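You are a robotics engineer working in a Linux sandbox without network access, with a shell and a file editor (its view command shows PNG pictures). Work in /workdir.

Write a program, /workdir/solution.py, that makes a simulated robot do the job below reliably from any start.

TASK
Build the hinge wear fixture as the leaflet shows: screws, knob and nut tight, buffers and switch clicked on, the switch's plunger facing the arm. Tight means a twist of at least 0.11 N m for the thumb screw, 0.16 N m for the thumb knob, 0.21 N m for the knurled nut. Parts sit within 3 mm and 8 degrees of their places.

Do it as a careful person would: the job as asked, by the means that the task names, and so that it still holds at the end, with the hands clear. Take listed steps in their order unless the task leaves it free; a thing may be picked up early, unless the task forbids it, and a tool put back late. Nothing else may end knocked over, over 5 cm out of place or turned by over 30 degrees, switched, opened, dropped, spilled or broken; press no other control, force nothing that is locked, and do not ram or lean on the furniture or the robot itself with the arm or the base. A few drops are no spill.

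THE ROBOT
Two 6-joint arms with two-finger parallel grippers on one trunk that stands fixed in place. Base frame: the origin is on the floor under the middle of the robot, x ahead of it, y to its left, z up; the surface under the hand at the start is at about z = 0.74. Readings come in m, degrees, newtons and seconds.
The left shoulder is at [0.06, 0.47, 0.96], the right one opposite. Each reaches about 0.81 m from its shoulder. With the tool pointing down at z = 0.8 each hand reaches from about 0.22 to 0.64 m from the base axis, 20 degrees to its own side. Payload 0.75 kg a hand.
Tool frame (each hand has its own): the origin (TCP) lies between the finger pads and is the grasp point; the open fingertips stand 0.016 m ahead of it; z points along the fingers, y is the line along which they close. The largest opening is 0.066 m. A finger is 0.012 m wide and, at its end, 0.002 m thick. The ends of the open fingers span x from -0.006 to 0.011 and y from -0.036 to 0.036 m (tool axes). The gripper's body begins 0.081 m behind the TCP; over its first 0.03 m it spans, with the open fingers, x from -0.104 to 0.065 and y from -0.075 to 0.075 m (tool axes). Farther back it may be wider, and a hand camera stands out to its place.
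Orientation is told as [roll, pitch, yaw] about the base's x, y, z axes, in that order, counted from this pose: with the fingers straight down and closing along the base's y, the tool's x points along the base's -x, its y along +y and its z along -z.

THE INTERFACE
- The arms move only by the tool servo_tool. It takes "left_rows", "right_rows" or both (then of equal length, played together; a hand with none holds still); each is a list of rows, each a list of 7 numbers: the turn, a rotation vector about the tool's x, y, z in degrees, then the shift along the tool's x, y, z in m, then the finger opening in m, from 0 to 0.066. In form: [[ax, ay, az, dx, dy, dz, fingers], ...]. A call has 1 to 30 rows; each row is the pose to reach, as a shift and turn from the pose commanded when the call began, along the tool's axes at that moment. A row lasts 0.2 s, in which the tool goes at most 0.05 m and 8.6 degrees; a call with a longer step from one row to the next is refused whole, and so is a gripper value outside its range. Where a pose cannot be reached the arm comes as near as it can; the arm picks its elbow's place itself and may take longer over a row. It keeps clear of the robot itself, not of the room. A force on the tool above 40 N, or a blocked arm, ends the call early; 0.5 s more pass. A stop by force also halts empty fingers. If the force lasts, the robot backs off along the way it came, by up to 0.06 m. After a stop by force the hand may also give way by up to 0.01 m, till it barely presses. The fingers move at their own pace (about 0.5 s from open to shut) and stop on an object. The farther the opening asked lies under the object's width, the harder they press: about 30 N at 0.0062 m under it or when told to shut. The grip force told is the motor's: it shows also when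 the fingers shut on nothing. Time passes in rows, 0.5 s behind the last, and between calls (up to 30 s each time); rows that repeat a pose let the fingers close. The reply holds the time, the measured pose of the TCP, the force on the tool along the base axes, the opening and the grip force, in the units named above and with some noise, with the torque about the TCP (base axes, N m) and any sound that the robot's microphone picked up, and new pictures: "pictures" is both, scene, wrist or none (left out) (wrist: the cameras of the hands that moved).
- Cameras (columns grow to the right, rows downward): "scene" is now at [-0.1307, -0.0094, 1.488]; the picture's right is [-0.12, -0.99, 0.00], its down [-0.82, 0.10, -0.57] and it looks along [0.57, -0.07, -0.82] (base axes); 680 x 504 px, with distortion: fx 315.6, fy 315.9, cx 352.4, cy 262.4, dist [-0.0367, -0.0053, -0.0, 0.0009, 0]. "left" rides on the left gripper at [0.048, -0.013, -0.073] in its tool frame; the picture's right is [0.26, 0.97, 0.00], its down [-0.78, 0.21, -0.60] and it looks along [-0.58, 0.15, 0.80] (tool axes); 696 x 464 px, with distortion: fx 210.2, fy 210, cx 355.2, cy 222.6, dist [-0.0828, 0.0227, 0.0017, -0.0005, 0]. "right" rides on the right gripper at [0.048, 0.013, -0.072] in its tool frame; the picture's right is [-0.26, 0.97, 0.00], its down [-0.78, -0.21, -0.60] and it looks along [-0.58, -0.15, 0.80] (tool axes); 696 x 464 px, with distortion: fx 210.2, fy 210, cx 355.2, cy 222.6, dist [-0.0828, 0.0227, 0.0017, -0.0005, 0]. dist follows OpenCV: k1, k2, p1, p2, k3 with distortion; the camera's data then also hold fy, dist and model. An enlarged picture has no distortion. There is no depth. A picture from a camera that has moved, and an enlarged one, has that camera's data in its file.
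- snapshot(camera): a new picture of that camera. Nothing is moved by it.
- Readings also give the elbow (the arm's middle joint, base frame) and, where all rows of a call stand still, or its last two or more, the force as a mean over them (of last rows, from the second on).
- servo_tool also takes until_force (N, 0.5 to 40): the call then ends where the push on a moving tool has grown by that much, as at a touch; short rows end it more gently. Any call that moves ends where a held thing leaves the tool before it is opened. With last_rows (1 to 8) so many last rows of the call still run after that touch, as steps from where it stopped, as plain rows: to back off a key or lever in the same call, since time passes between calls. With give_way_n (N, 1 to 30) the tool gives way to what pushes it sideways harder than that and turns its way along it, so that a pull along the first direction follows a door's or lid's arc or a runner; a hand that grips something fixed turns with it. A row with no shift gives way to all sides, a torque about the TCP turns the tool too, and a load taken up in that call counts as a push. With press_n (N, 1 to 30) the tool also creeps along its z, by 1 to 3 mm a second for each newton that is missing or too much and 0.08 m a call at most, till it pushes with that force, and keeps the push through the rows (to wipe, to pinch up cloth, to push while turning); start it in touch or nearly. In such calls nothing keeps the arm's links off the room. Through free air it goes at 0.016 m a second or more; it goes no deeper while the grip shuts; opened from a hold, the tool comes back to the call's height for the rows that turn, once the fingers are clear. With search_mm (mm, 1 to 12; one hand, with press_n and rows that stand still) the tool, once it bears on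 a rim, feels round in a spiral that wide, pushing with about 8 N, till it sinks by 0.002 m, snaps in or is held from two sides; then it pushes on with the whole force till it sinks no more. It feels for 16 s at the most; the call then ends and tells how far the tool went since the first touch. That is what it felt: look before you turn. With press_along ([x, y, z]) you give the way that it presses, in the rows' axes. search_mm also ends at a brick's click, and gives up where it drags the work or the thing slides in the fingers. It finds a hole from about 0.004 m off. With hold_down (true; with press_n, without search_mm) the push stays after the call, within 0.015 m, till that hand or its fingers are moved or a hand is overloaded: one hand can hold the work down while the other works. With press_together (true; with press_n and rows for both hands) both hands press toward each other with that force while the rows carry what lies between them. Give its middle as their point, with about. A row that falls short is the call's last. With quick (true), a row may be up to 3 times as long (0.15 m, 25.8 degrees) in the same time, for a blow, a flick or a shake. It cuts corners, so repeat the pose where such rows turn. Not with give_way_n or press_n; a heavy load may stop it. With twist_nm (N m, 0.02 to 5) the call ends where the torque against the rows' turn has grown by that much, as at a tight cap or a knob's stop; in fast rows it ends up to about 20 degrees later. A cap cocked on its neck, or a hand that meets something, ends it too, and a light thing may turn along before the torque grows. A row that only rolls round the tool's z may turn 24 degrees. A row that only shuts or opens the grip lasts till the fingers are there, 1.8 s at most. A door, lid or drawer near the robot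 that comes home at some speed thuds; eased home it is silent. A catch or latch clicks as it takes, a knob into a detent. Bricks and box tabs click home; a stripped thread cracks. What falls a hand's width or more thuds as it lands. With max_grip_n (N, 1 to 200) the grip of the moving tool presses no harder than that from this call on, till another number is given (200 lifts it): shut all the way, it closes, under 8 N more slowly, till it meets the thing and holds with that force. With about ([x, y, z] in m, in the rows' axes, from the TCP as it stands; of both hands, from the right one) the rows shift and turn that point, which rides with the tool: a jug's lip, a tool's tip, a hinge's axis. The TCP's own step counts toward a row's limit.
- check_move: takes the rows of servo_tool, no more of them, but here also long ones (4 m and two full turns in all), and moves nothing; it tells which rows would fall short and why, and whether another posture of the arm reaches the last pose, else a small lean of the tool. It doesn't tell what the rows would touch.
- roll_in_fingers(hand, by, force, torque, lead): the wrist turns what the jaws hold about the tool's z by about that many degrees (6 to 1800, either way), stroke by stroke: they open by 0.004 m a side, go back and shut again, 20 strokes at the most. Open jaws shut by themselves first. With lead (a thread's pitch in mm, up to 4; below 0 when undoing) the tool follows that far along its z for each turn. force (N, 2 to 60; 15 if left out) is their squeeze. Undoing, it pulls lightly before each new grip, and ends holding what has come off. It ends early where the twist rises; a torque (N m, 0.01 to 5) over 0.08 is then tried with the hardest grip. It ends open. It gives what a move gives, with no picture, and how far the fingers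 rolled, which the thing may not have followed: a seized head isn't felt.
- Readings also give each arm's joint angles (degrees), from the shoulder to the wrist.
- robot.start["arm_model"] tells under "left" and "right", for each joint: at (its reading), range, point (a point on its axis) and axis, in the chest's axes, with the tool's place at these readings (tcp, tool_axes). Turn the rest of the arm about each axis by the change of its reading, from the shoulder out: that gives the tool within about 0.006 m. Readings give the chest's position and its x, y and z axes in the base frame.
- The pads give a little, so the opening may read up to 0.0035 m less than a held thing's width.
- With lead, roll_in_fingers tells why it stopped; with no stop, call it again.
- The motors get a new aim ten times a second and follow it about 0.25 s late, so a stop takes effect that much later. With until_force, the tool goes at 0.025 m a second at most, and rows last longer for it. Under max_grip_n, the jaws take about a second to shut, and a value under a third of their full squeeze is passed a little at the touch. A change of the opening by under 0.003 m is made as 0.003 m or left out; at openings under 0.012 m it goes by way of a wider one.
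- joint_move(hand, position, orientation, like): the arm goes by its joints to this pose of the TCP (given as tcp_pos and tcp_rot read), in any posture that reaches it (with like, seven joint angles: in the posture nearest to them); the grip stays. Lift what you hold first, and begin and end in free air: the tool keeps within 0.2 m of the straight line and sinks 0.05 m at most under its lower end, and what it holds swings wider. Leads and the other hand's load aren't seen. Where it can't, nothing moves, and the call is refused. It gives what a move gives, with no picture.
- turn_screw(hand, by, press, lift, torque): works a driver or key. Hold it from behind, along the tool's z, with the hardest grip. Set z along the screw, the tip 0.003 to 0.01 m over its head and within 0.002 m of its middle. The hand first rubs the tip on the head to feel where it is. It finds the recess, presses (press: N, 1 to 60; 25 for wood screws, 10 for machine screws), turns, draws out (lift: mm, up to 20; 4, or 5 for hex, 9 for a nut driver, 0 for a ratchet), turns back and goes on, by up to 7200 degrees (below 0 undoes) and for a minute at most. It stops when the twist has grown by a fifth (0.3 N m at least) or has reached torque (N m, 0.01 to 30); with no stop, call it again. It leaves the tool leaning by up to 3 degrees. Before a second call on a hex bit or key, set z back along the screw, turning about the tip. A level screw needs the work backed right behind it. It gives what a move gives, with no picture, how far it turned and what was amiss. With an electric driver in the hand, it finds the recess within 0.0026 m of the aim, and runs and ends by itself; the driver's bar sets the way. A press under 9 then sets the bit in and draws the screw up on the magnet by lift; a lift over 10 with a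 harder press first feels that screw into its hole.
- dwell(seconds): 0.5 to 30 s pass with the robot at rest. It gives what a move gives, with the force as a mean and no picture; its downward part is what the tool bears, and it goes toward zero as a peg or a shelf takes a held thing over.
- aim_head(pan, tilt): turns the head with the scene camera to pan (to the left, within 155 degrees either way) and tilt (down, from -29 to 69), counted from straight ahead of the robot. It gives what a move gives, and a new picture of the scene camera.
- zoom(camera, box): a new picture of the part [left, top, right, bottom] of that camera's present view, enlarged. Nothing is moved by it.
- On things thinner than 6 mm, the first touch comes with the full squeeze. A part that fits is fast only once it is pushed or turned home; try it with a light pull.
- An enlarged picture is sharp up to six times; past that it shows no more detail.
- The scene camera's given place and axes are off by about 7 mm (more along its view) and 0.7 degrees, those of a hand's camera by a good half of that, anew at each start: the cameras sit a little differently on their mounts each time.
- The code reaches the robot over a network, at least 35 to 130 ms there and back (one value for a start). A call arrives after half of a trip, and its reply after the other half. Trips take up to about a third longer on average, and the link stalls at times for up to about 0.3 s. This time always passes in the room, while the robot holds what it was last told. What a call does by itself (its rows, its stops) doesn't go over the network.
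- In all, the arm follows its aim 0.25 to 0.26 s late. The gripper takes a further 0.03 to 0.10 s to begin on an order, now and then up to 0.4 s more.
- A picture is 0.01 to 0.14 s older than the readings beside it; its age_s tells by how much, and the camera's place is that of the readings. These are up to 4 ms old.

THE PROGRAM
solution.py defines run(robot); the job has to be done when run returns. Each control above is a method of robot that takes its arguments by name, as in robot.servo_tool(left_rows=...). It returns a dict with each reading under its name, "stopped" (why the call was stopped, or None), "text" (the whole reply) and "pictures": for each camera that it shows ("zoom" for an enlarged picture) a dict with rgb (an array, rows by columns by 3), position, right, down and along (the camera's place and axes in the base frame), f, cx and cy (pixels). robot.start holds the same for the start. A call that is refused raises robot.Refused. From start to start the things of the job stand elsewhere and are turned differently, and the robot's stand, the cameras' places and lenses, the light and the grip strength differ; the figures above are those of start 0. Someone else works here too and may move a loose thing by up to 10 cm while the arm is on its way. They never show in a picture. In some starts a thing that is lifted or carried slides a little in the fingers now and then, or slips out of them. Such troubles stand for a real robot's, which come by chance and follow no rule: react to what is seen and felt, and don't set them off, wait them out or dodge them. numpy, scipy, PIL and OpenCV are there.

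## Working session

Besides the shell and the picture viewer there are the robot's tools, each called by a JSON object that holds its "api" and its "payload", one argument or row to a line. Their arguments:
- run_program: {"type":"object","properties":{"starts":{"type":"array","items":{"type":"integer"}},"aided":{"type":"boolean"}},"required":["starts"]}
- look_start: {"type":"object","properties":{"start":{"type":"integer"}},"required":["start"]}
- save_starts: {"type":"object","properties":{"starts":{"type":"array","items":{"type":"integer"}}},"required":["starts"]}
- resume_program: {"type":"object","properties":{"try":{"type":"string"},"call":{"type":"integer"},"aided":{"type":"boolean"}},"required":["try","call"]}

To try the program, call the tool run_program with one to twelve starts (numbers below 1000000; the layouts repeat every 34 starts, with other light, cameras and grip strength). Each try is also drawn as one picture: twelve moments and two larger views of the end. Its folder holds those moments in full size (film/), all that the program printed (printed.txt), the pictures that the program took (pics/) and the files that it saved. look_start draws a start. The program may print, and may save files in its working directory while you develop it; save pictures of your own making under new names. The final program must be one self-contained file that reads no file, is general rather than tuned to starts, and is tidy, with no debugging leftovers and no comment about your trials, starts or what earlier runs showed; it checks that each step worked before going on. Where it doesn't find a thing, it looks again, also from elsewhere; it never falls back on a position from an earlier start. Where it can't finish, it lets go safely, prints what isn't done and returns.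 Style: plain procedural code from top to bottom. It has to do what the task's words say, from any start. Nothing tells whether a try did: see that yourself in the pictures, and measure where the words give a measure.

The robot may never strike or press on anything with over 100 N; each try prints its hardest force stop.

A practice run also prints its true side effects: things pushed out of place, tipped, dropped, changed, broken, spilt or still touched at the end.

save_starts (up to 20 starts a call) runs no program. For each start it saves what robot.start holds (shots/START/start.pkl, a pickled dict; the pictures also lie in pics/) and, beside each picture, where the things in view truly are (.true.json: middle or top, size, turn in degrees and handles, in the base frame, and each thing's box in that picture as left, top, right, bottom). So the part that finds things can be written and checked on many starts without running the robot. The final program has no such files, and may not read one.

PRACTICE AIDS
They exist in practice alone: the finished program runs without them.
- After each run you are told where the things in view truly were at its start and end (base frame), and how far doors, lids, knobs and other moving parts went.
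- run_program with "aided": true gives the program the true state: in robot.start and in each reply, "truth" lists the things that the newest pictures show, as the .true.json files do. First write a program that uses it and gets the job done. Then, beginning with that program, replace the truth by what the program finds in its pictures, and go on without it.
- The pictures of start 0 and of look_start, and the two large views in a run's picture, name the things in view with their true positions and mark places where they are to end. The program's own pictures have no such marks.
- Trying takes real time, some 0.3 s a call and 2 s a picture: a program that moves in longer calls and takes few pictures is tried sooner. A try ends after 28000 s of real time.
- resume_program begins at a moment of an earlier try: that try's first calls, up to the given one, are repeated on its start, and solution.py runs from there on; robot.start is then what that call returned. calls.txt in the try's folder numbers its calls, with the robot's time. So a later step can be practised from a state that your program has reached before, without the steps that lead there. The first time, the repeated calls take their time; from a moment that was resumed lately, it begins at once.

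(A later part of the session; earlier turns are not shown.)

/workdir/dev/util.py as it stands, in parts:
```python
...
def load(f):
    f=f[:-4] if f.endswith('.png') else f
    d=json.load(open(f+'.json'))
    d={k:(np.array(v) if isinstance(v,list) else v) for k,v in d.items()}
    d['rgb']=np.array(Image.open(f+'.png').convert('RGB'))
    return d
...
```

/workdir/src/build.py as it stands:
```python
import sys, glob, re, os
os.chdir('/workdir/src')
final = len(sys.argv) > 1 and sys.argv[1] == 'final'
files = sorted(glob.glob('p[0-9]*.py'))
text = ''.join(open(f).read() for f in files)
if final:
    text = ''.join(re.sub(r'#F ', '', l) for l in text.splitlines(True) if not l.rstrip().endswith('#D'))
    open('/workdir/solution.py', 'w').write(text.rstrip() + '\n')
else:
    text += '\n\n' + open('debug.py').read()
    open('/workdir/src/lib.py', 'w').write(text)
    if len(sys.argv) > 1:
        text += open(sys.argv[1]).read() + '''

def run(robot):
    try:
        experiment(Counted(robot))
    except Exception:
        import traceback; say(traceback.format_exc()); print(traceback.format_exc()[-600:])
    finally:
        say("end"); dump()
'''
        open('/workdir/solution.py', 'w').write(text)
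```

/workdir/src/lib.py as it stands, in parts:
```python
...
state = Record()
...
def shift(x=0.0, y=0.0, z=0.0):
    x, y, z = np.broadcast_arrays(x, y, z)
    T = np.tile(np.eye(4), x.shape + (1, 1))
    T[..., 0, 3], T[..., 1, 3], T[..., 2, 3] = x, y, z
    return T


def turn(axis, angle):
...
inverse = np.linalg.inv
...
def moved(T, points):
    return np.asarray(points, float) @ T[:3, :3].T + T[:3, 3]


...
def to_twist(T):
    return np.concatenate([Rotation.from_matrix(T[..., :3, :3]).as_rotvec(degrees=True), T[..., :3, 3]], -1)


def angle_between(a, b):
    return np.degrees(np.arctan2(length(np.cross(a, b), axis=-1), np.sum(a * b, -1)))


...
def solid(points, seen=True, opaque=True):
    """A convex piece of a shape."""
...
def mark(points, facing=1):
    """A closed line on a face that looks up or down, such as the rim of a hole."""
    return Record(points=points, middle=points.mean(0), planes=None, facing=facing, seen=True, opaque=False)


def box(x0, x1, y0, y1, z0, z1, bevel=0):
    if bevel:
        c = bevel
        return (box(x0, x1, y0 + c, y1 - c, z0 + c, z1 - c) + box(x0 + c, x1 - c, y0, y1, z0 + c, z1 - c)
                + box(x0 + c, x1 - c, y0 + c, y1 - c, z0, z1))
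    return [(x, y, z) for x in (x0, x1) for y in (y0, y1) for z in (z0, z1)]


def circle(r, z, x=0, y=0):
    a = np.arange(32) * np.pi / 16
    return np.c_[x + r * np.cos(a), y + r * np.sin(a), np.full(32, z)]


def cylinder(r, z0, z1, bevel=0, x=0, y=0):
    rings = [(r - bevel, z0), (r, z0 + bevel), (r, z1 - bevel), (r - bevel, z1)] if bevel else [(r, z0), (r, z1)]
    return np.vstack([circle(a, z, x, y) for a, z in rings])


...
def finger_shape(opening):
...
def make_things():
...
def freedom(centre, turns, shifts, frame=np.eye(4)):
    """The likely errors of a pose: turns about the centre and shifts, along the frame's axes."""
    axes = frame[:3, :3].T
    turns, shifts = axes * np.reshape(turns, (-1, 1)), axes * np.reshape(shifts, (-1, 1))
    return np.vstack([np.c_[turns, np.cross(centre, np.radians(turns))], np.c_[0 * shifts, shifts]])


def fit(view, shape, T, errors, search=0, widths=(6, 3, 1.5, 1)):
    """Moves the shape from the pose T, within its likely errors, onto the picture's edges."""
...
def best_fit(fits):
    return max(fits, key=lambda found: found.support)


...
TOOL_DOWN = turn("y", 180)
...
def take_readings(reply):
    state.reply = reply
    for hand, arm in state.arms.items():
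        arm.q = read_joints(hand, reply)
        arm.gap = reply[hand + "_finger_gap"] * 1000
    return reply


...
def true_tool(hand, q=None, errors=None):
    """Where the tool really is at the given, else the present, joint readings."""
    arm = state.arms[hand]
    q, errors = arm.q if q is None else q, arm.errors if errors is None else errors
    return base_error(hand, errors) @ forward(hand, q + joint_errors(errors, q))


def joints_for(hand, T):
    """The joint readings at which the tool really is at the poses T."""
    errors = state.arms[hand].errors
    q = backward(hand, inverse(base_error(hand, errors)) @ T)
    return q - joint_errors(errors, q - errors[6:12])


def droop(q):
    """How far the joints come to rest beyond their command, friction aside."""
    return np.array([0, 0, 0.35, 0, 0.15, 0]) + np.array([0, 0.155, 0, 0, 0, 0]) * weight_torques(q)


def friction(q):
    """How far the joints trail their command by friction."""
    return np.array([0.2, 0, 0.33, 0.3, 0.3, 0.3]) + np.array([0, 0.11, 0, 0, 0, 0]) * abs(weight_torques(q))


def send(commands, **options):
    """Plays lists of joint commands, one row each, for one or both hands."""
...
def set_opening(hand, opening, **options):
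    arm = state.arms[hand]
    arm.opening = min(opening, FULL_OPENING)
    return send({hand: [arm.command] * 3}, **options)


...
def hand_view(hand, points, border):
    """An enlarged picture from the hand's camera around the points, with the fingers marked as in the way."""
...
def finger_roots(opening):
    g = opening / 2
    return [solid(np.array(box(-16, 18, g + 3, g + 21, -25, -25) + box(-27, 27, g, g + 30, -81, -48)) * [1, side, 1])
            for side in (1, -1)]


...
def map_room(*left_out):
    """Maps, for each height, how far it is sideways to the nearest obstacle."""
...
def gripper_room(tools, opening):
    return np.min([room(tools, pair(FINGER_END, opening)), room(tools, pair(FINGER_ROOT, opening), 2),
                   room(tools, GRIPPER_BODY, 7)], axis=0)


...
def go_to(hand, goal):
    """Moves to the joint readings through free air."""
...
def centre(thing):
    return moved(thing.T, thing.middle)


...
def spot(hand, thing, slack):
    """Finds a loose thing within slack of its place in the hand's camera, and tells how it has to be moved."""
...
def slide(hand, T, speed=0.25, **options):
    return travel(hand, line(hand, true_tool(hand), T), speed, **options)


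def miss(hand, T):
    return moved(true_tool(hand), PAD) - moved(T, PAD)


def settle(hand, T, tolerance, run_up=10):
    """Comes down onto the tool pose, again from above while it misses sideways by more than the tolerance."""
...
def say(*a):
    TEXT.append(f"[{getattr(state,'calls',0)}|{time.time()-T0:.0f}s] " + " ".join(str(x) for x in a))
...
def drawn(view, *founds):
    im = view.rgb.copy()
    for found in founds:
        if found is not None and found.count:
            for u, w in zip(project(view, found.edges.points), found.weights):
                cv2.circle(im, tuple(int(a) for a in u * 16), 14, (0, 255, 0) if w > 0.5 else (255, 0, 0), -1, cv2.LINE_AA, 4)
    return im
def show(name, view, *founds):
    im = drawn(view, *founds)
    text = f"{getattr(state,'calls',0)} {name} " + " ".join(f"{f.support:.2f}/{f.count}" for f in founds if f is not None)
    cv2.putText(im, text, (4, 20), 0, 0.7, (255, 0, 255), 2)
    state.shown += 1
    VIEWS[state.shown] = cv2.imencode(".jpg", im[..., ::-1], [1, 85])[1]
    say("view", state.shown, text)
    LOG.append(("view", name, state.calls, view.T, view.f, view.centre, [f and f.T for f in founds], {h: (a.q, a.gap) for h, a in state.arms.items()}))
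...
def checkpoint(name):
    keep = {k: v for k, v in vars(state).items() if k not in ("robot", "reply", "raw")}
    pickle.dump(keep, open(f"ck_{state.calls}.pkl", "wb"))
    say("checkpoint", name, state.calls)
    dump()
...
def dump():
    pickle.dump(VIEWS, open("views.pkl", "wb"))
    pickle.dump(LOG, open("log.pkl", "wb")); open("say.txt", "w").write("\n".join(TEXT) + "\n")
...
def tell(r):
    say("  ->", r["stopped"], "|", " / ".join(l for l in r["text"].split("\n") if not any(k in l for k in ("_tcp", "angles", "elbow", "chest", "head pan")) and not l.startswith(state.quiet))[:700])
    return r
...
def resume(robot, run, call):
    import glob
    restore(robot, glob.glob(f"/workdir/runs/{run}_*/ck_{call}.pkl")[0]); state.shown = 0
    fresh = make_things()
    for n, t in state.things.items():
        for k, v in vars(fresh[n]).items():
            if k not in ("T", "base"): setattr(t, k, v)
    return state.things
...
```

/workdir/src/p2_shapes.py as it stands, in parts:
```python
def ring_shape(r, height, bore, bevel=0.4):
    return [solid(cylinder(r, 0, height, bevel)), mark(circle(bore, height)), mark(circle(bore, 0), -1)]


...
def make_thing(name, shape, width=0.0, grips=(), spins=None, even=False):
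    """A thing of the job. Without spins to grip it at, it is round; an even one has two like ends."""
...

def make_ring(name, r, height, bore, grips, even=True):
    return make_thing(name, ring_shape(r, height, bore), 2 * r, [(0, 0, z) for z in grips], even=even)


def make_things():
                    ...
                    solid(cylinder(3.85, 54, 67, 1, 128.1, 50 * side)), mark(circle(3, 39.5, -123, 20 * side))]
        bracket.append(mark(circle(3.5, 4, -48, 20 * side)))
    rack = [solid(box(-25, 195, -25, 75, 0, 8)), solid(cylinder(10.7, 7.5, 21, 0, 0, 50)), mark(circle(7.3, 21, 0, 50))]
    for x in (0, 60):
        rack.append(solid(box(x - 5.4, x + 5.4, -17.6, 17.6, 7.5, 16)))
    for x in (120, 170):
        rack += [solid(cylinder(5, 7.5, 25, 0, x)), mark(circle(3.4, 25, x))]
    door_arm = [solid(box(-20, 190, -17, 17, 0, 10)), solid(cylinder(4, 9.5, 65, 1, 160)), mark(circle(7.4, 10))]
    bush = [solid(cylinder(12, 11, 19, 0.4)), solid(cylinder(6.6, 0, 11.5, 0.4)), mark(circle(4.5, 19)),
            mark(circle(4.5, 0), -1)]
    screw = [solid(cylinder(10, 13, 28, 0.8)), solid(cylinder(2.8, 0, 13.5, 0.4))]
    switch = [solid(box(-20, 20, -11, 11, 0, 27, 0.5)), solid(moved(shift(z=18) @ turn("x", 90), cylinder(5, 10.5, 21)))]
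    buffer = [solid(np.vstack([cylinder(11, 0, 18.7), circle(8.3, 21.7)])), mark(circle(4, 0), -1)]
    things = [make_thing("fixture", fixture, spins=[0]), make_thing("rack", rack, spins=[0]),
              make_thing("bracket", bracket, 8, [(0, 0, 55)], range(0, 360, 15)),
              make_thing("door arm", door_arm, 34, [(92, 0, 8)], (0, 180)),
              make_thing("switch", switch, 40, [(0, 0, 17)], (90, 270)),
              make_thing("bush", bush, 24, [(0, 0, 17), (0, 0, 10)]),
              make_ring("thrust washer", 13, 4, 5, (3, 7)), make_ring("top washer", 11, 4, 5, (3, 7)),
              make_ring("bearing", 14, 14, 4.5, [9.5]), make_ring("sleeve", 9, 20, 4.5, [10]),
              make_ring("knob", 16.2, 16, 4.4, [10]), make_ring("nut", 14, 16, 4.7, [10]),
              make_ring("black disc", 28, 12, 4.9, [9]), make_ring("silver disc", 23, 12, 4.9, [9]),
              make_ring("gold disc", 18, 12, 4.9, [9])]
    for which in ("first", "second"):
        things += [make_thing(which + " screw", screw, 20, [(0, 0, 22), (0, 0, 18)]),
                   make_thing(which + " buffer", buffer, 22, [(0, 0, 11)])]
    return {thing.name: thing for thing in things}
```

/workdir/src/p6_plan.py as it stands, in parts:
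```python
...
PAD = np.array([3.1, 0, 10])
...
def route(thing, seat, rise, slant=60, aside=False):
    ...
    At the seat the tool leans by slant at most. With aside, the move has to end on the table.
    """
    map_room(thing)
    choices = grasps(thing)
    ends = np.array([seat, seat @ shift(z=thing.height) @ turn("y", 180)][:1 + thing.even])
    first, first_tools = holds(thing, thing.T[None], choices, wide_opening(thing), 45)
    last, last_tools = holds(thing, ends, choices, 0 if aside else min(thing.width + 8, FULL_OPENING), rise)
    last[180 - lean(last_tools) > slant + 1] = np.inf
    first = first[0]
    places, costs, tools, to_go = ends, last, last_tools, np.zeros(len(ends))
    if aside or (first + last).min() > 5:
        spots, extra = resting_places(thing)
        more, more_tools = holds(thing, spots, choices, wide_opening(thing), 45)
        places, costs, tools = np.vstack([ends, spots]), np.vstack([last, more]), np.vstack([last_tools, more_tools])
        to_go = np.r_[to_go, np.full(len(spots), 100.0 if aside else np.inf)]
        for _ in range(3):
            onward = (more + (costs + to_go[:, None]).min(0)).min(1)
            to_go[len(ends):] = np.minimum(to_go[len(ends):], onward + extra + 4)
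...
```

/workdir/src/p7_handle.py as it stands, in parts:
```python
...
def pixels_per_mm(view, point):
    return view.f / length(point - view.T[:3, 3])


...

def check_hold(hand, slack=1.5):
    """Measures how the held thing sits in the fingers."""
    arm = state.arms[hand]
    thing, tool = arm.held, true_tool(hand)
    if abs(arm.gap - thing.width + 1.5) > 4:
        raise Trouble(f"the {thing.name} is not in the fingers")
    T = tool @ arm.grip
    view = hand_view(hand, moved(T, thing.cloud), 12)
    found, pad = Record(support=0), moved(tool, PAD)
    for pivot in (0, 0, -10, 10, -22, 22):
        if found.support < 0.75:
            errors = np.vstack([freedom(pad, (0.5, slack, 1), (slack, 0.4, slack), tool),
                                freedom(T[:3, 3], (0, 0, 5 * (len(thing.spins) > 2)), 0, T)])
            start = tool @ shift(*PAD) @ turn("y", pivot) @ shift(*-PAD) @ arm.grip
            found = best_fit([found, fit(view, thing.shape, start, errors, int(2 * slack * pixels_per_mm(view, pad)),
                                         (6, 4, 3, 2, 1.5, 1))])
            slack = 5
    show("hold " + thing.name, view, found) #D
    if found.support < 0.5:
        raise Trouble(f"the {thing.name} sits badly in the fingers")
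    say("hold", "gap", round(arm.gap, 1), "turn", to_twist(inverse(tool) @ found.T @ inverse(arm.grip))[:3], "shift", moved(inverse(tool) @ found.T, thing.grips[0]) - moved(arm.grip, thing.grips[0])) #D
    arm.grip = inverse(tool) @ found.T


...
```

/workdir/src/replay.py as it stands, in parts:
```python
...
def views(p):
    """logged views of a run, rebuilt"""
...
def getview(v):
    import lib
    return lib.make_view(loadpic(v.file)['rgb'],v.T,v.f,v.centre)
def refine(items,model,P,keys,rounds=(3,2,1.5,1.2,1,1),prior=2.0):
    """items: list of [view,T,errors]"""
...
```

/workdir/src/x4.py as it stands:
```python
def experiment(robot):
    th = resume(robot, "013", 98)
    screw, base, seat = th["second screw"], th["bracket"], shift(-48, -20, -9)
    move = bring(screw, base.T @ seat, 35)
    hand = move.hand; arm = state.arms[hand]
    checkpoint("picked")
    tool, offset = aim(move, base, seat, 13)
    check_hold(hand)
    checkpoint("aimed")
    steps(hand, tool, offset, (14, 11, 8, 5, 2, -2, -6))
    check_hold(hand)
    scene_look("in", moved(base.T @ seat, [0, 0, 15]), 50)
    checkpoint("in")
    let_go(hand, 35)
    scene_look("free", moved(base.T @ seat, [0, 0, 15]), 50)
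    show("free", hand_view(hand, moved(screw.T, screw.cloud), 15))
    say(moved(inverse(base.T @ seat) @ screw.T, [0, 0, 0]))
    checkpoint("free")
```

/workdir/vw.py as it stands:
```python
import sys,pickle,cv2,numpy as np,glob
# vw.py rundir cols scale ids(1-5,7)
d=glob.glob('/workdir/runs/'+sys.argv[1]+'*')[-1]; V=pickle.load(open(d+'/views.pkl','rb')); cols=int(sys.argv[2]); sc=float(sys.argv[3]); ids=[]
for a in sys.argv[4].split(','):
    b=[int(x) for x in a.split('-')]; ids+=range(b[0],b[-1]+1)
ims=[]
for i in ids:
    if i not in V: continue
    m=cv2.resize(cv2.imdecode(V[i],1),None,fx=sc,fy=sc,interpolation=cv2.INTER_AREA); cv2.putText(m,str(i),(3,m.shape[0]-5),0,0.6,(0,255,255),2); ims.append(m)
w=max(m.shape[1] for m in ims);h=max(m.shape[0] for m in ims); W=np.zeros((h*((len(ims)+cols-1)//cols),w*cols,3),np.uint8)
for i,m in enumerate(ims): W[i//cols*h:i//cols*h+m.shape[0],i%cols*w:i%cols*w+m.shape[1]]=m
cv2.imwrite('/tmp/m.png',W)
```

```bash
cd /workdir/src; python - <<'E'
s=open('p2_shapes.py').read()
s=s.replace('''def ring_shape(r, height, bore, bevel=0.4):
    return [solid(cylinder(r, 0, height, bevel)), mark(circle(bore, height)), mark(circle(bore, 0), -1)]
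''','''def ring_shape(r, low, high, bore, hub=0):
    """A ring, perhaps on a narrower hub that goes down to z = 0."""
    shape = [solid(cylinder(r, low, high)), mark(circle(r, high)), mark(circle(bore, high)), mark(circle(r, low), -1)]
    if hub:
        return shape + [solid(cylinder(hub, 0.3, low + 0.5)), mark(circle(hub, 0.3), -1), mark(circle(bore, 0.3), -1)]
    return shape + [mark(circle(bore, low), -1)]
''')
s=s.replace('''def make_ring(name, r, height, bore, grips, even=True):
    return make_thing(name, ring_shape(r, height, bore), 2 * r, [(0, 0, z) for z in grips], even=even)
''','''def make_ring(name, r, height, grips, bore=4.55, hub=0, hub_height=0):
    ring = make_thing(name, ring_shape(r, hub_height + 0.3, height - 0.3, bore, hub), 2 * r,
                      [(0, 0, z) for z in grips], even=not hub)
    ring.height = height
    return ring
''')
a=s.index('    bush = [solid'); b=s.index('    for which in')
s=s[:a]+'''    screw = [solid(cylinder(10, 12.9, 28, 1.45)), solid(cylinder(2.8, 0, 13.5, 1.2)), solid(cylinder(5.5, 12, 13.5)),
             mark(circle(8.5, 28)), mark(circle(5.5, 12), -1)]
    switch = [solid(box(-20, 20, -11, 11, 0, 27, 1.2)),
              solid(moved(shift(z=18) @ turn("x", 90), cylinder(5, 10, 21, 0.8)))]
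    buffer = [solid(np.vstack([cylinder(11, 0, 18.7), circle(8.05, 21.7)])), mark(circle(8.05, 21.7)),
              mark(circle(4, 0), -1)]
    things = [make_thing("fixture", fixture, spins=[0]), make_thing("rack", rack, spins=[0]),
              make_thing("bracket", bracket, 8, [(0, 0, 55)], range(0, 360, 15)),
              make_thing("door arm", door_arm, 34, [(92, 0, 8)], (0, 180)),
              make_thing("switch", switch, 40, [(0, 0, 17)], (90, 270)),
              make_ring("thrust washer", 13, 4, (3, 7)), make_ring("top washer", 11, 4, (3, 7)),
              make_ring("bearing", 14, 14, [9.5]), make_ring("sleeve", 9, 20, [10]),
              make_ring("bush", 12, 18.6, (17, 10), hub=7, hub_height=10.7),
              make_ring("knob", 16.2, 16, (12, 7), 4.3, 9, 5.6), make_ring("nut", 14.2, 16, (12, 7), 4.3, 8, 5.6),
              make_ring("black disc", 28, 12, [9], 4.8), make_ring("silver disc", 23, 12, [9], 4.8),
              make_ring("gold disc", 18, 12, [9], 4.8)]
'''+s[b:]
s=s.replace('screw, 20, [(0, 0, 22), (0, 0, 18)]','screw, 19, [(0, 0, 22)]')
open('p2_shapes.py','w').write(s)
s=open('p6_plan.py').read()
s=s.replace('''    first = first[0]
''','''    sight = choices[:, :3, :3] @ [-0.48, 0, 0.88]
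    end_on = np.maximum(abs(angle_between(sight, np.array([0, 0, 1.0])) - 90) - 55, 0)
    last += np.tile((end_on / 10) ** 2 * (1 if "screw" in thing.name else 0.05), 2)
    first = first[0]
''')
open('p6_plan.py','w').write(s)
s=open('p7_handle.py').read()
a=s.index('    found, pad = Record(support=0)'); b=s.index('    show("hold "')
s=s[:a]+'''    pad = moved(tool, PAD)

    def attempt(pivot, slack):
        errors = np.vstack([freedom(pad, (0.5, slack, 1), (slack, 0.4, slack), tool),
                            freedom(T[:3, 3], (0, 0, 5 * (len(thing.spins) > 2)), 0, T)])
        start = tool @ shift(*PAD) @ turn("y", pivot) @ shift(*-PAD) @ arm.grip
        return fit(view, thing.shape, start, errors, int(2 * slack * pixels_per_mm(view, pad)), (6, 4, 3, 2, 1.5, 1))

    found = attempt(0, 1.5)
    if found.support < 0.85:
        slipped = best_fit([attempt(pivot, 5) for pivot in (0, -10, 10, -22, 22)])
        say("  slipped?", round(found.support, 2), round(slipped.support, 2)) #D
        found = slipped if slipped.support > found.support + 0.08 else found
'''+s[b:]
s=s.replace("def check_hold(hand, slack=1.5):","def check_hold(hand):")
open('p7_handle.py','w').write(s)
s=open('x4.py').read().replace("shift(-48, -20, -9)","shift(-48, -20, -8)").replace("seat, 13)","seat, 12)")
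open('x4.py','w').write(s)
E
python build.py x4.py
```

```text
(no output)
```

{"api": "resume_program", "payload": {
  "try": "013_start0",
  "call": 98
}}

```text
start 0: the program ran to its end; ended at 239 s after 34 calls; force stops 0; side effects: none; picture: runs/016_start0/film.png
truly, at the start (base frame, m): hinge fixture middle [0.505, 0.0, 0.775], turned -90.0 degrees; pin bracket middle [0.723, 0.274, 0.782], turned 116.0 degrees; thrust washer middle [0.37, 0.395, 0.758], turned -90.0 degrees; thrust bearing middle [0.426, 0.203, 0.755], turned -131.0 degrees; door arm middle [0.347, 0.059, 0.772], turned -68.0 degrees; flanged bush middle [0.31, 0.323, 0.749], turned -44.0 degrees; spacer sleeve middle [0.36, 0.469, 0.75], turned 175.0 degrees; top washer middle [0.37, 0.335, 0.758], turned -90.0 degrees; black load disc middle [0.499, -0.228, 0.746], turned -46.0 degrees; silver load disc middle [0.471, -0.461, 0.746], turned -124.0 degrees; gold load disc middle [0.32, -0.371, 0.746], turned 136.0 degrees; thumb screw middle [0.498, 0.379, 0.749], turned 20.0 degrees; thumb screw middle [0.301, 0.249, 0.749], turned -125.0 degrees; thumb knob middle [0.316, 0.196, 0.748], turned 75.0 degrees; knurled nut middle [0.319, -0.123, 0.748], turned -90.0 degrees; count switch middle [0.444, -0.362, 0.753], turned 4.0 degrees
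truly, at the end (base frame, m): hinge fixture middle [0.505, 0.0, 0.775], turned -90.0 degrees; pin bracket middle [0.506, 0.097, 0.822], turned -90.0 degrees; thrust washer middle [0.37, 0.395, 0.758], turned -90.0 degrees; thrust bearing middle [0.426, 0.203, 0.755], turned -131.0 degrees; door arm middle [0.347, 0.059, 0.772], turned -68.0 degrees; flanged bush middle [0.31, 0.323, 0.749], turned -44.0 degrees; spacer sleeve middle [0.36, 0.469, 0.75], turned 175.0 degrees; top washer middle [0.37, 0.335, 0.758], turned -90.0 degrees; black load disc middle [0.499, -0.228, 0.746], turned -46.0 degrees; silver load disc middle [0.471, -0.461, 0.746], turned -124.0 degrees; gold load disc middle [0.32, -0.371, 0.746], turned 136.0 degrees; thumb screw middle [0.498, 0.379, 0.749], turned 20.0 degrees; thumb screw middle [0.485, 0.123, 0.793], turned 49.0 degrees; thumb knob middle [0.316, 0.196, 0.748], turned 75.0 degrees; knurled nut middle [0.319, -0.123, 0.748], turned -90.0 degrees; count switch middle [0.444, -0.362, 0.753], turned 4.0 degrees
```

```bash
cd /workdir; cut -c1-220 runs/016_start0/say.txt; python vw.py 016 4 0.62 1-20
```

```text
[98|1s] route second screw left final tilt 30.0 60.0 costs [0.6  2.93 0.  ]
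[101|9s] view 1 101 spot second screw 0.87/149
[101|9s] spot [-0.56 -0.7  -0.41] [-0.08  0.06  0.64]
[103|11s] view 2 103 spot second screw 0.84/174
[103|11s] spot [-0.03  0.24  0.17] [-0.    0.    0.03]
[105|13s] settle [1.81 0.1  1.4 ] [ 0.1  -0.25 -0.07  0.08 -0.04  0.14]
[106|14s] settle [1.53 0.39 0.67] [ 0.14 -0.21  0.11 -0.2  -0.28  0.42]
[109|18s] view 3 109 hold second screw 0.89/160
[109|18s] hold gap 17.5 turn [ 0.   -0.25  0.12] shift [ 0.12 -0.26 -0.28]
[109|18s] checkpoint picked 109
[113|29s]   slipped? 0.79 0.83
[113|29s] view 4 113 hold second screw 0.79/160
[113|29s] hold gap 17.5 turn [ 0.02 -0.04 -0.06] shift [ 0.04 -0.02 -0.12]
[114|30s] view 5 114 seat fixture 0.95/445
[114|30s] fixture [0.87 0.08 0.41] [ 0.04 -0.1   0.01]
[114|30s] view 6 114 seat bracket 0.97/240
[114|30s] base [-0.08 -0.73  0.65] [-0.05  0.07 -0.37]
[116|33s] settle [ 1.84  1.18 -0.9 ] [ 0.09 -0.04 -0.09  0.41 -0.34  0.24]
[117|35s] settle [-0.22  0.34 -0.95] [ 0.    0.13 -0.12  0.12  0.09 -0.22]
[118|36s]   slipped? 0.79 0.85
[118|36s] view 7 118 hold second screw 0.79/161
[118|36s] hold gap 17.5 turn [ 0.03 -0.08 -0.05] shift [-0.01 -0.    0.03]
[118|36s] checkpoint aimed 118
[119|37s] 14 [-0.11  0.12 12.72] [-11.2, 3.7, 4.2] [-0.12, 0.23, -0.14]
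[120|38s] 11 [-0.23  0.29 10.03] [-12.1, 4.3, 4.2] [-0.12, 0.14, -0.13]
[121|39s] 8 [0.25 1.16 7.25] [-11.6, 4.9, 4.8] [-0.07, 0.14, -0.12]
[122|41s] 5 [0.03 1.01 6.05] [-15.8, 6.6, 7.3] [0.12, -0.14, 0.13]
[123|42s] 2 [0.06 1.01 6.07] [-16.0, 8.0, 10.1] [0.24, -0.12, 0.08]
[124|44s] -2 [0.27 0.87 5.8 ] [-10.0, 7.3, 12.7] [0.22, 0.15, -0.11]
[125|45s] -6 [0.37 1.24 5.95] [-17.4, 11.2, 18.0] [0.28, 0.0, 0.01]
[126|46s]   slipped? 0.79 0.78
[126|46s] view 8 126 hold second screw 0.79/161
[126|46s] hold gap 17.5 turn [ 0.03 -0.05 -0.12] shift [-0.05 -0.08 -0.09]
[128|48s] view 9 128 in 
[128|48s] checkpoint in 128
[131|53s] view 10 131 free 
[132|54s] view 11 132 free 
[132|54s] [-1.23  0.29  6.04]
[132|54s] checkpoint free 132
[132|54s] end
```

View /tmp/m.png

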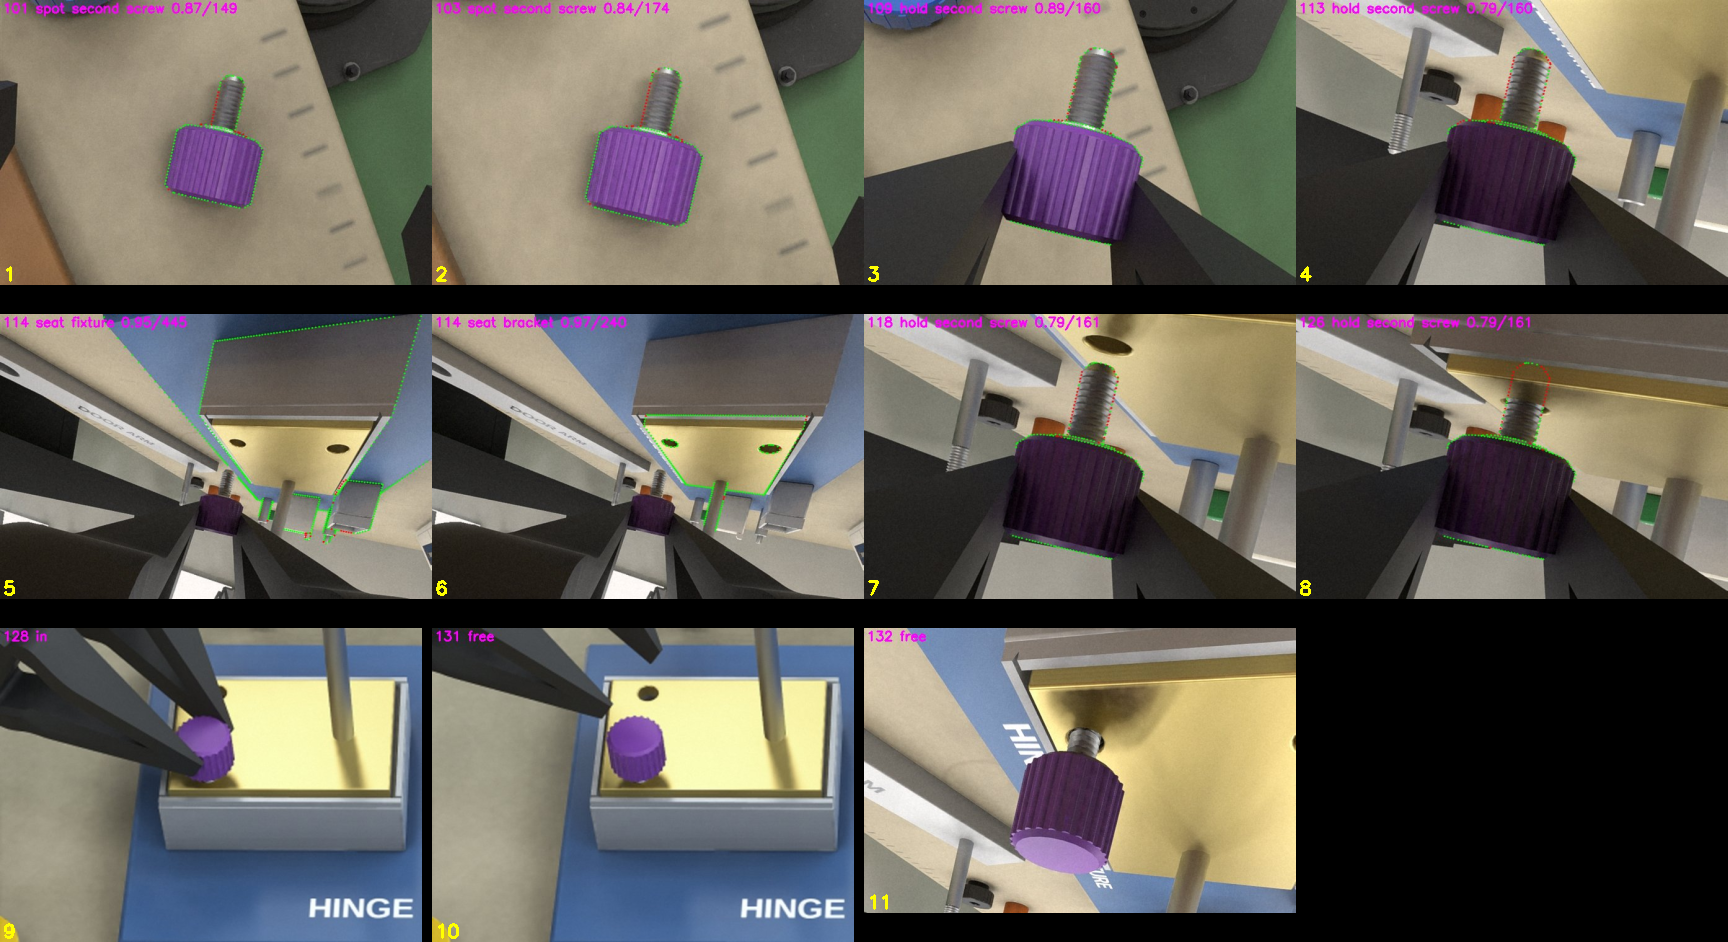

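```bash
cd /workdir/src; cat > /tmp/r.py <<'E'
import sys; sys.path.insert(0,'/workdir/src')
from lib import *; import lib, replay
th=make_things()
def model(P): return [solid(box(P['x0'],P['x1'],-P['y'],P['y'],0,P['t'],P['b'])),solid(cylinder(4,3.5,P['h'],P['c']))]+[mark(circle(P['r'],P['t'],P['hx'],s*P['hy'])) for s in (1,-1)]
it=[]
for v in replay.views('012'):
    pass
ck=pickle.load(open('/workdir/runs/013_start0/ck_98.pkl','rb')); vars(state).update(ck)
for v in replay.views('013'):
    if v.name in ('spot bracket','hold bracket'):
        view=replay.getview(v); q,gap=v.arms['left']; view.blockers=[(finger_shape(gap)+finger_roots(gap),true_tool('left',q),1.5)]
        it.append([view,v.found[0],freedom(v.found[0][:3,3],1,2)])
for v in replay.views('012'):
    if v.name=='bracket':
        view=replay.getview(v); q,gap=v.arms['left']; view.blockers=[(finger_shape(gap)+finger_roots(gap),true_tool('left',q),1.5)]
        T=[u for u in replay.views('013') if u.name=='spot bracket'][1].found[0]
        f=fit(view,th['bracket'].shape,T,freedom(T[:3,3],1,3),30); it.append([view,f.T,freedom(T[:3,3],1,2)])
for t in (4,6):
    P,F=replay.refine(it,model,dict(x0=-62,x1=18,y=27,t=t,b=0.4,h=85,c=1,r=3.5,hx=-48,hy=20),'x0 x1 y t h c r hx hy'.split(),rounds=(4,3,2,1.5,1.2,1,1))
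    print([round(f.support,2) for f in F],[float(round(f.T[2,3],1)) for f in F])
print(len(it))
ims=[drawn(i[0],f) for i,f in zip(it,F)]
Image.fromarray(np.hstack([ims[2][50:400,150:600],ims[-3][50:400,150:600],ims[-2][50:400,150:600],ims[-1][50:400,150:600]])).save('/tmp/m.png')
E
python /tmp/r.py
cat > x6.py <<'E'
def experiment(robot):
    th = resume(robot, "016", 132)
    screw, base, seat = th["second screw"], th["bracket"], shift(-48, -20, -8)
    hand = "left"; arm = state.arms[hand]
    screw.T = base.T @ shift(z=7) @ seat
    map_room(screw)
    tools = screw.T @ shift(z=22) @ turn("z", np.arange(0, 360, 10.)) @ TOOL_DOWN @ shift(*-PAD)
    say(gripper_room(tools, 30), joints_for(hand, tools)[:, 5].round())
    tool = tools[abs(joints_for(hand, tools)[:, 5]).argmin()]
    arm.opening, arm.trim = 66, np.zeros(6)
    go_to(hand, joints_for(hand, shift(z=45) @ tool))
    tool = spot(hand, screw, 3) @ tool
    say(to_twist(inverse(base.T @ seat) @ screw.T))
    tool = screw.T @ shift(z=22) @ inverse(screw.T @ shift(z=22)) @ tool
    tool[:2, 3] = screw.T[:2, 3] - tool[:2, 0] * 2
    set_opening(hand, 32)
    settle(hand, tool, 0.8)
    checkpoint("over")
    for k in range(6):
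        r = tell(take_readings(robot.roll_in_fingers(hand=hand, by=120 if k < 2 else 720, force=15, torque=0.16, lead=1.0)))
        say(miss(hand, tool), arm.q, arm.q - arm.command)
        show("rolled", hand_view(hand, moved(screw.T, screw.cloud), 15))
        if r["stopped"]: break
    checkpoint("rolled")
E
python build.py x6.py
```

```text
rms 0.376 x0=-63.55(0.25) x1=18.1(0.09) y=27.51(0.11) t=2.4(0.27) h=83.59(0.39) c=-0.1(0.03) r=3.93(0.03) hx=-49.31(0.20) hy=20.58(0.09)
[0.98, 0.98, 0.96, 0.97, 0.99, 0.94, 0.95, 0.97, 0.88, 0.91, 0.99, 0.99, 0.99] [-1.7, -0.9, 37.0, 37.6, -2.1, -1.1, 37.0, 66.3, 46.5, 40.6, -3.4, -3.3, -2.8]
rms 0.373 x0=-63.56(0.25) x1=18.11(0.09) y=27.52(0.11) t=2.37(0.27) h=83.56(0.39) c=-0.09(0.03) r=3.93(0.03) hx=-49.33(0.20) hy=20.59(0.09)
[0.98, 0.98, 0.96, 0.98, 0.99, 0.94, 0.96, 0.97, 0.88, 0.9, 0.99, 0.99, 0.99] [-1.6, -0.9, 37.0, 37.6, -2.1, -1.2, 37.0, 66.3, 46.5, 40.6, -3.4, -3.3, -2.8]
13
```

View /tmp/m.png

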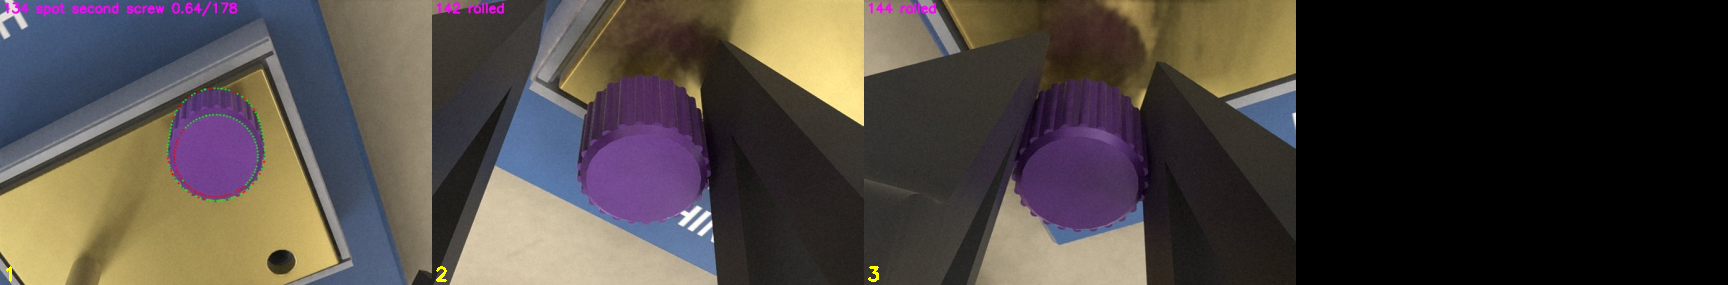

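{"api": "resume_program", "payload": {
  "try": "016_start0",
  "call": 132
}}

```text
start 0: the program ran to its end; ended at 303 s after 12 calls; force stops 1, the hardest at 45 N; side effects: hw screw1 is still touched; picture: runs/017_start0/film.png
truly, at the start (base frame, m): hinge fixture middle [0.505, 0.0, 0.775], turned -90.0 degrees; pin bracket middle [0.723, 0.274, 0.782], turned 116.0 degrees; thrust washer middle [0.37, 0.395, 0.758], turned -90.0 degrees; thrust bearing middle [0.426, 0.203, 0.755], turned -131.0 degrees; door arm middle [0.347, 0.059, 0.772], turned -68.0 degrees; flanged bush middle [0.31, 0.323, 0.749], turned -44.0 degrees; spacer sleeve middle [0.36, 0.469, 0.75], turned 175.0 degrees; top washer middle [0.37, 0.335, 0.758], turned -90.0 degrees; black load disc middle [0.499, -0.228, 0.746], turned -46.0 degrees; silver load disc middle [0.471, -0.461, 0.746], turned -124.0 degrees; gold load disc middle [0.32, -0.371, 0.746], turned 136.0 degrees; thumb screw middle [0.498, 0.379, 0.749], turned 20.0 degrees; thumb screw middle [0.301, 0.249, 0.749], turned -125.0 degrees; thumb knob middle [0.316, 0.196, 0.748], turned 75.0 degrees; knurled nut middle [0.319, -0.123, 0.748], turned -90.0 degrees; count switch middle [0.444, -0.362, 0.753], turned 4.0 degrees
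truly, at the end (base frame, m): hinge fixture middle [0.505, 0.0, 0.775], turned -90.0 degrees; pin bracket middle [0.505, 0.097, 0.822], turned -90.0 degrees; thrust washer middle [0.37, 0.395, 0.758], turned -90.0 degrees; thrust bearing middle [0.426, 0.203, 0.755], turned -131.0 degrees; door arm middle [0.347, 0.059, 0.772], turned -68.0 degrees; flanged bush middle [0.31, 0.323, 0.749], turned -44.0 degrees; spacer sleeve middle [0.36, 0.469, 0.75], turned 175.0 degrees; top washer middle [0.37, 0.335, 0.758], turned -90.0 degrees; black load disc middle [0.499, -0.228, 0.746], turned -46.0 degrees; silver load disc middle [0.471, -0.461, 0.746], turned -124.0 degrees; gold load disc middle [0.32, -0.371, 0.746], turned 136.0 degrees; thumb screw middle [0.498, 0.379, 0.749], turned 20.0 degrees; thumb screw middle [0.484, 0.123, 0.792], turned -115.0 degrees; thumb knob middle [0.316, 0.196, 0.748], turned 75.0 degrees; knurled nut middle [0.319, -0.123, 0.748], turned -90.0 degrees; count switch middle [0.444, -0.362, 0.753], turned 4.0 degrees
```

```bash
cd /workdir; cut -c1-700 runs/017_start0/say.txt; python vw.py 017 4 0.62 1-20
```

```text
[132|32s] [12. 14. 19. 16. 13.  9.  4. 11.  9. 10.  1.  2.  2.  0. 12.  2.  8. 14. 17. 19. 24. 21. 18. 15. 10.  4. 13.  0.  3.  3.  2.  1.  9. 10.  1.  7.] [  49.   39.   29.   19.    9.   -1.  -11.  -21.  -31.  -40.  -50.  -60.  -70.  -80.  -90. -100. -110. -120. -130. -140. -151. -161. -171. -181.  169.  159.  149.  139.  129.  119.  109.   99.   89.   79.   69.   59.]
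[134|36s] view 1 134 spot second screw 0.64/178
[134|36s] spot [-0.53 -0.09 -1.84] [ 0.02 -0.1   0.  ]
[134|36s] [ 0.1   0.02 -0.    0.09 -0.51  5.16]
[136|38s] settle [-3.9  -8.99 12.35] [-0.92 -1.21 -0.13 -0.15  0.35 -0.27]
[137|40s] settle [-3.68 -8.19 12.19] [-0.79 -0.91 -0.68 -0.28  1.01 -0.65]
[138|43s] settle [-3.13 -7.91 12.04] [-0.75 -1.17 -0.15 -0.24  0.37 -0.47]
[139|45s] STOPPED stopped in row 8 (left hand): the force on the tool passed its limit at 45 N (the readings are from after the stop); the commanded pose is now the measured one time: 256.6
left_tcp_pos: [0.4841, 0.1174, 0.8239]
left_tcp_rot: [-1.4, 0.8, -37.7]
left_force: [-3.4, 3.1, 1.7]
left_wrist_torque: [-0.02, -0.2, 0.01]
left_finger_gap: 0.0324
left_finger_force: 0.0
left_joint angles: [39.2, 49.5, 0.0, 57.2, 1.5, 74.2, 1.1]
left_elbow: [0.2668, 0.3011, 1.1102]
right
[139|45s] settle [-3.55 -8.21 12.43] [-0.81 -1.14 -0.29 -0.21  0.59 -0.31]
[140|47s] settle [ 6.01  4.71 -9.76] [ 0.78  0.78  0.45 -0.05 -1.76  0.99]
[140|47s] checkpoint over 140
[141|58s]   -> None | time: 267.3 / left_force: [4.6, -6.9, 3.9] / left_mean force: [4.89, -7.21, 3.98] / left_wrist_torque: [0.04, 0.14, -0.03] / left_finger_gap: 0.0288 / left_finger_force: 0.4 / stops so far: 1, the hardest at 45 N / fingers rolled: 120.0 / strokes: 2
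[141|58s] [ 8.04  7.47 -9.43] [-37.75  51.13  58.35  -0.73  72.77 120.3 ] [ -1.5   -1.67   0.05  -0.28   1.09 119.77]
[142|59s] view 2 142 rolled 
[143|86s]   -> the arm has no room for the strokes | time: 302.7 / left_force: [5.9, -5.1, 3.7] / left_wrist_torque: [-0.01, 0.31, 0.04] / left_finger_gap: 0.017 / left_finger_force: 13.1 / stops so far: 1, the hardest at 45 N / fingers rolled: 34.0 / strokes: 4 / stopped: the arm has no room for the strokes
[143|86s] [ 7.   -5.07 -4.81] [-38.52  52.13  55.45  -0.89  74.7  175.31] [ -2.26  -0.67  -2.86  -0.44   3.01 174.78]
[144|87s] view 3 144 rolled 
[144|87s] checkpoint rolled 144
[144|87s] end
```

```bash
cd /workdir; ls runs/017_start0/film runs/017_start0/pics; tail -14 runs/017_start0/calls.txt | cut -c1-200; python vw.py 017 3 0.62 1-3; python - <<'E'
from PIL import Image
import glob
a=Image.open('/tmp/m.png'); f=sorted(glob.glob('/workdir/runs/017_start0/film/*'))
print([Image.open(x).size for x in f][:2])
b=Image.open('/workdir/runs/017_start0/film.png'); print(b.size)
E
```

```text
runs/017_start0/film:
00_186s.png
01_198s.png
02_198s.png
03_209s.png
04_221s.png
05_233s.png
06_233s.png
07_247s.png
08_267s.png
09_303s.png
10_303s.png
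11_303s.png

runs/017_start0/pics:
164_zoom.json
164_zoom.png
166_zoom.json
166_zoom.png
176_zoom.json
176_zoom.png
179_zoom.json
179_zoom.png
131 239.0 s zoom
132 239.1 s zoom
133 245.5 s servo_tool
134 245.6 s zoom
135 247.1 s servo_tool
136 249.8 s servo_tool
137 251.9 s servo_tool
138 254.1 s servo_tool
139 256.6 s servo_tool
140 258.5 s servo_tool
141 267.3 s roll_in_fingers
142 267.5 s zoom
143 302.7 s roll_in_fingers
144 302.9 s zoom
[(640, 400), (640, 400)]
(1280, 1000)
```

View /tmp/m.png

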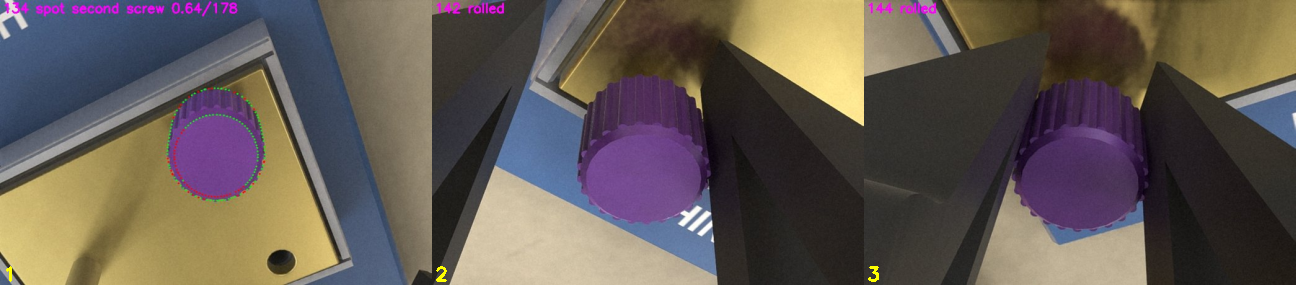

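```bash
cd /workdir/src; cat > x6.py <<'E'
def experiment(robot):
    th = resume(robot, "016", 132)
    screw, base, seat = th["second screw"], th["bracket"], shift(-48, -20, -8)
    hand = "left"; arm = state.arms[hand]
    screw.T = base.T @ shift(z=7) @ seat
    map_room(screw)
    tools = screw.T @ shift(z=23) @ turn("z", np.arange(0, 360, 10.)) @ TOOL_DOWN @ shift(-1, 0, -10)
    tool = tools[abs(joints_for(hand, tools)[:, 5]).argmin()]
    arm.opening, arm.trim = 66, np.zeros(6)
    go_to(hand, joints_for(hand, shift(z=70) @ tool))
    rng = np.random.default_rng(1); D = []
    for k in range(110):
        q0 = arm.q; c = q0 - droop(q0) + friction(q0) * rng.uniform(-2.2, 2.2, 6) + 0.1 * np.clip(joints_for(hand, shift(z=70) @ tool) - q0, -1, 1)
        send({hand: [c] * 2}); D.append((c + droop(q0) - q0, c + droop(arm.q) - arm.q, arm.q - q0))
    pickle.dump(D, open("id.pkl", "wb"))
    slide(hand, shift(z=30) @ tool)
    tool = spot(hand, screw, 3) @ tool
    set_opening(hand, 32)
    slide(hand, shift(z=15) @ tool); say(miss(hand, tool))
    slide(hand, tool, 0.1); say(miss(hand, tool))
    slide(hand, tool, 0.1); say(miss(hand, tool))
    checkpoint("over")
    q = arm.q - droop(arm.q)
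    for k in range(40):
        a, b = q.copy(), q.copy(); a[5] = -10; b[5] = 62
        arm.opening = 26
        send({hand: list(np.linspace(arm.command, a, 5)[1:]) + [a]})
        set_opening(hand, 0)
        r = send({hand: list(np.linspace(a, b, 7)[1:]) + [b]}, twist_nm=0.2)
        say(k, miss(hand, tool), "lag", round(b[5] - arm.q[5], 2), r[hand + "_force"], r[hand + "_wrist_torque"], round(arm.gap, 1))
        if r["stopped"]: tell(r); break
        set_opening(hand, 26)
        if k % 5 == 0:
            T = true_tool(hand); view = hand_view(hand, moved(screw.T, screw.cloud), 15)
            f = fit(view, screw.shape, screw.T, freedom(centre(screw), 0.3, (1, 1, 3)), 20, (4, 2, 1.5, 1)); screw.T = f.T; show("rolled", view, f); say(to_twist(inverse(base.T @ seat) @ screw.T))
    checkpoint("rolled")
E
python build.py x6.py
```

```text
(no output)
```

{"api": "resume_program", "payload": {
  "try": "016_start0",
  "call": 132
}}

```text
start 0: the program ran to its end; ended at 586 s after 246 calls; force stops 0; side effects: hw screw1 is still touched; picture: runs/018_start0/film.png
truly, at the start (base frame, m): hinge fixture middle [0.505, 0.0, 0.775], turned -90.0 degrees; pin bracket middle [0.723, 0.274, 0.782], turned 116.0 degrees; thrust washer middle [0.37, 0.395, 0.758], turned -90.0 degrees; thrust bearing middle [0.426, 0.203, 0.755], turned -131.0 degrees; door arm middle [0.347, 0.059, 0.772], turned -68.0 degrees; flanged bush middle [0.31, 0.323, 0.749], turned -44.0 degrees; spacer sleeve middle [0.36, 0.469, 0.75], turned 175.0 degrees; top washer middle [0.37, 0.335, 0.758], turned -90.0 degrees; black load disc middle [0.499, -0.228, 0.746], turned -46.0 degrees; silver load disc middle [0.471, -0.461, 0.746], turned -124.0 degrees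; gold load disc middle [0.32, -0.371, 0.746], turned 136.0 degrees; thumb screw middle [0.498, 0.379, 0.749], turned 20.0 degrees; thumb screw middle [0.301, 0.249, 0.749], turned -125.0 degrees; thumb knob middle [0.316, 0.196, 0.748], turned 75.0 degrees; knurled nut middle [0.319, -0.123, 0.748], turned -90.0 degrees; count switch middle [0.444, -0.362, 0.753], turned 4.0 degrees
truly, at the end (base frame, m): hinge fixture middle [0.505, -0.001, 0.775], turned -90.0 degrees; pin bracket middle [0.505, 0.097, 0.822], turned -90.0 degrees; thrust washer middle [0.37, 0.395, 0.758], turned -90.0 degrees; thrust bearing middle [0.426, 0.203, 0.755], turned -131.0 degrees; door arm middle [0.347, 0.059, 0.772], turned -68.0 degrees; flanged bush middle [0.31, 0.323, 0.749], turned -44.0 degrees; spacer sleeve middle [0.36, 0.469, 0.75], turned 175.0 degrees; top washer middle [0.37, 0.335, 0.758], turned -90.0 degrees; black load disc middle [0.499, -0.228, 0.746], turned -46.0 degrees; silver load disc middle [0.471, -0.461, 0.746], turned -124.0 degrees; gold load disc middle [0.32, -0.371, 0.746], turned 136.0 degrees; thumb screw middle [0.498, 0.379, 0.749], turned 20.0 degrees; thumb screw middle [0.484, 0.122, 0.787], turned 38.0 degrees; thumb knob middle [0.316, 0.196, 0.748], turned 75.0 degrees; knurled nut middle [0.319, -0.123, 0.748], turned -90.0 degrees; count switch middle [0.444, -0.362, 0.753], turned 4.0 degrees
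```

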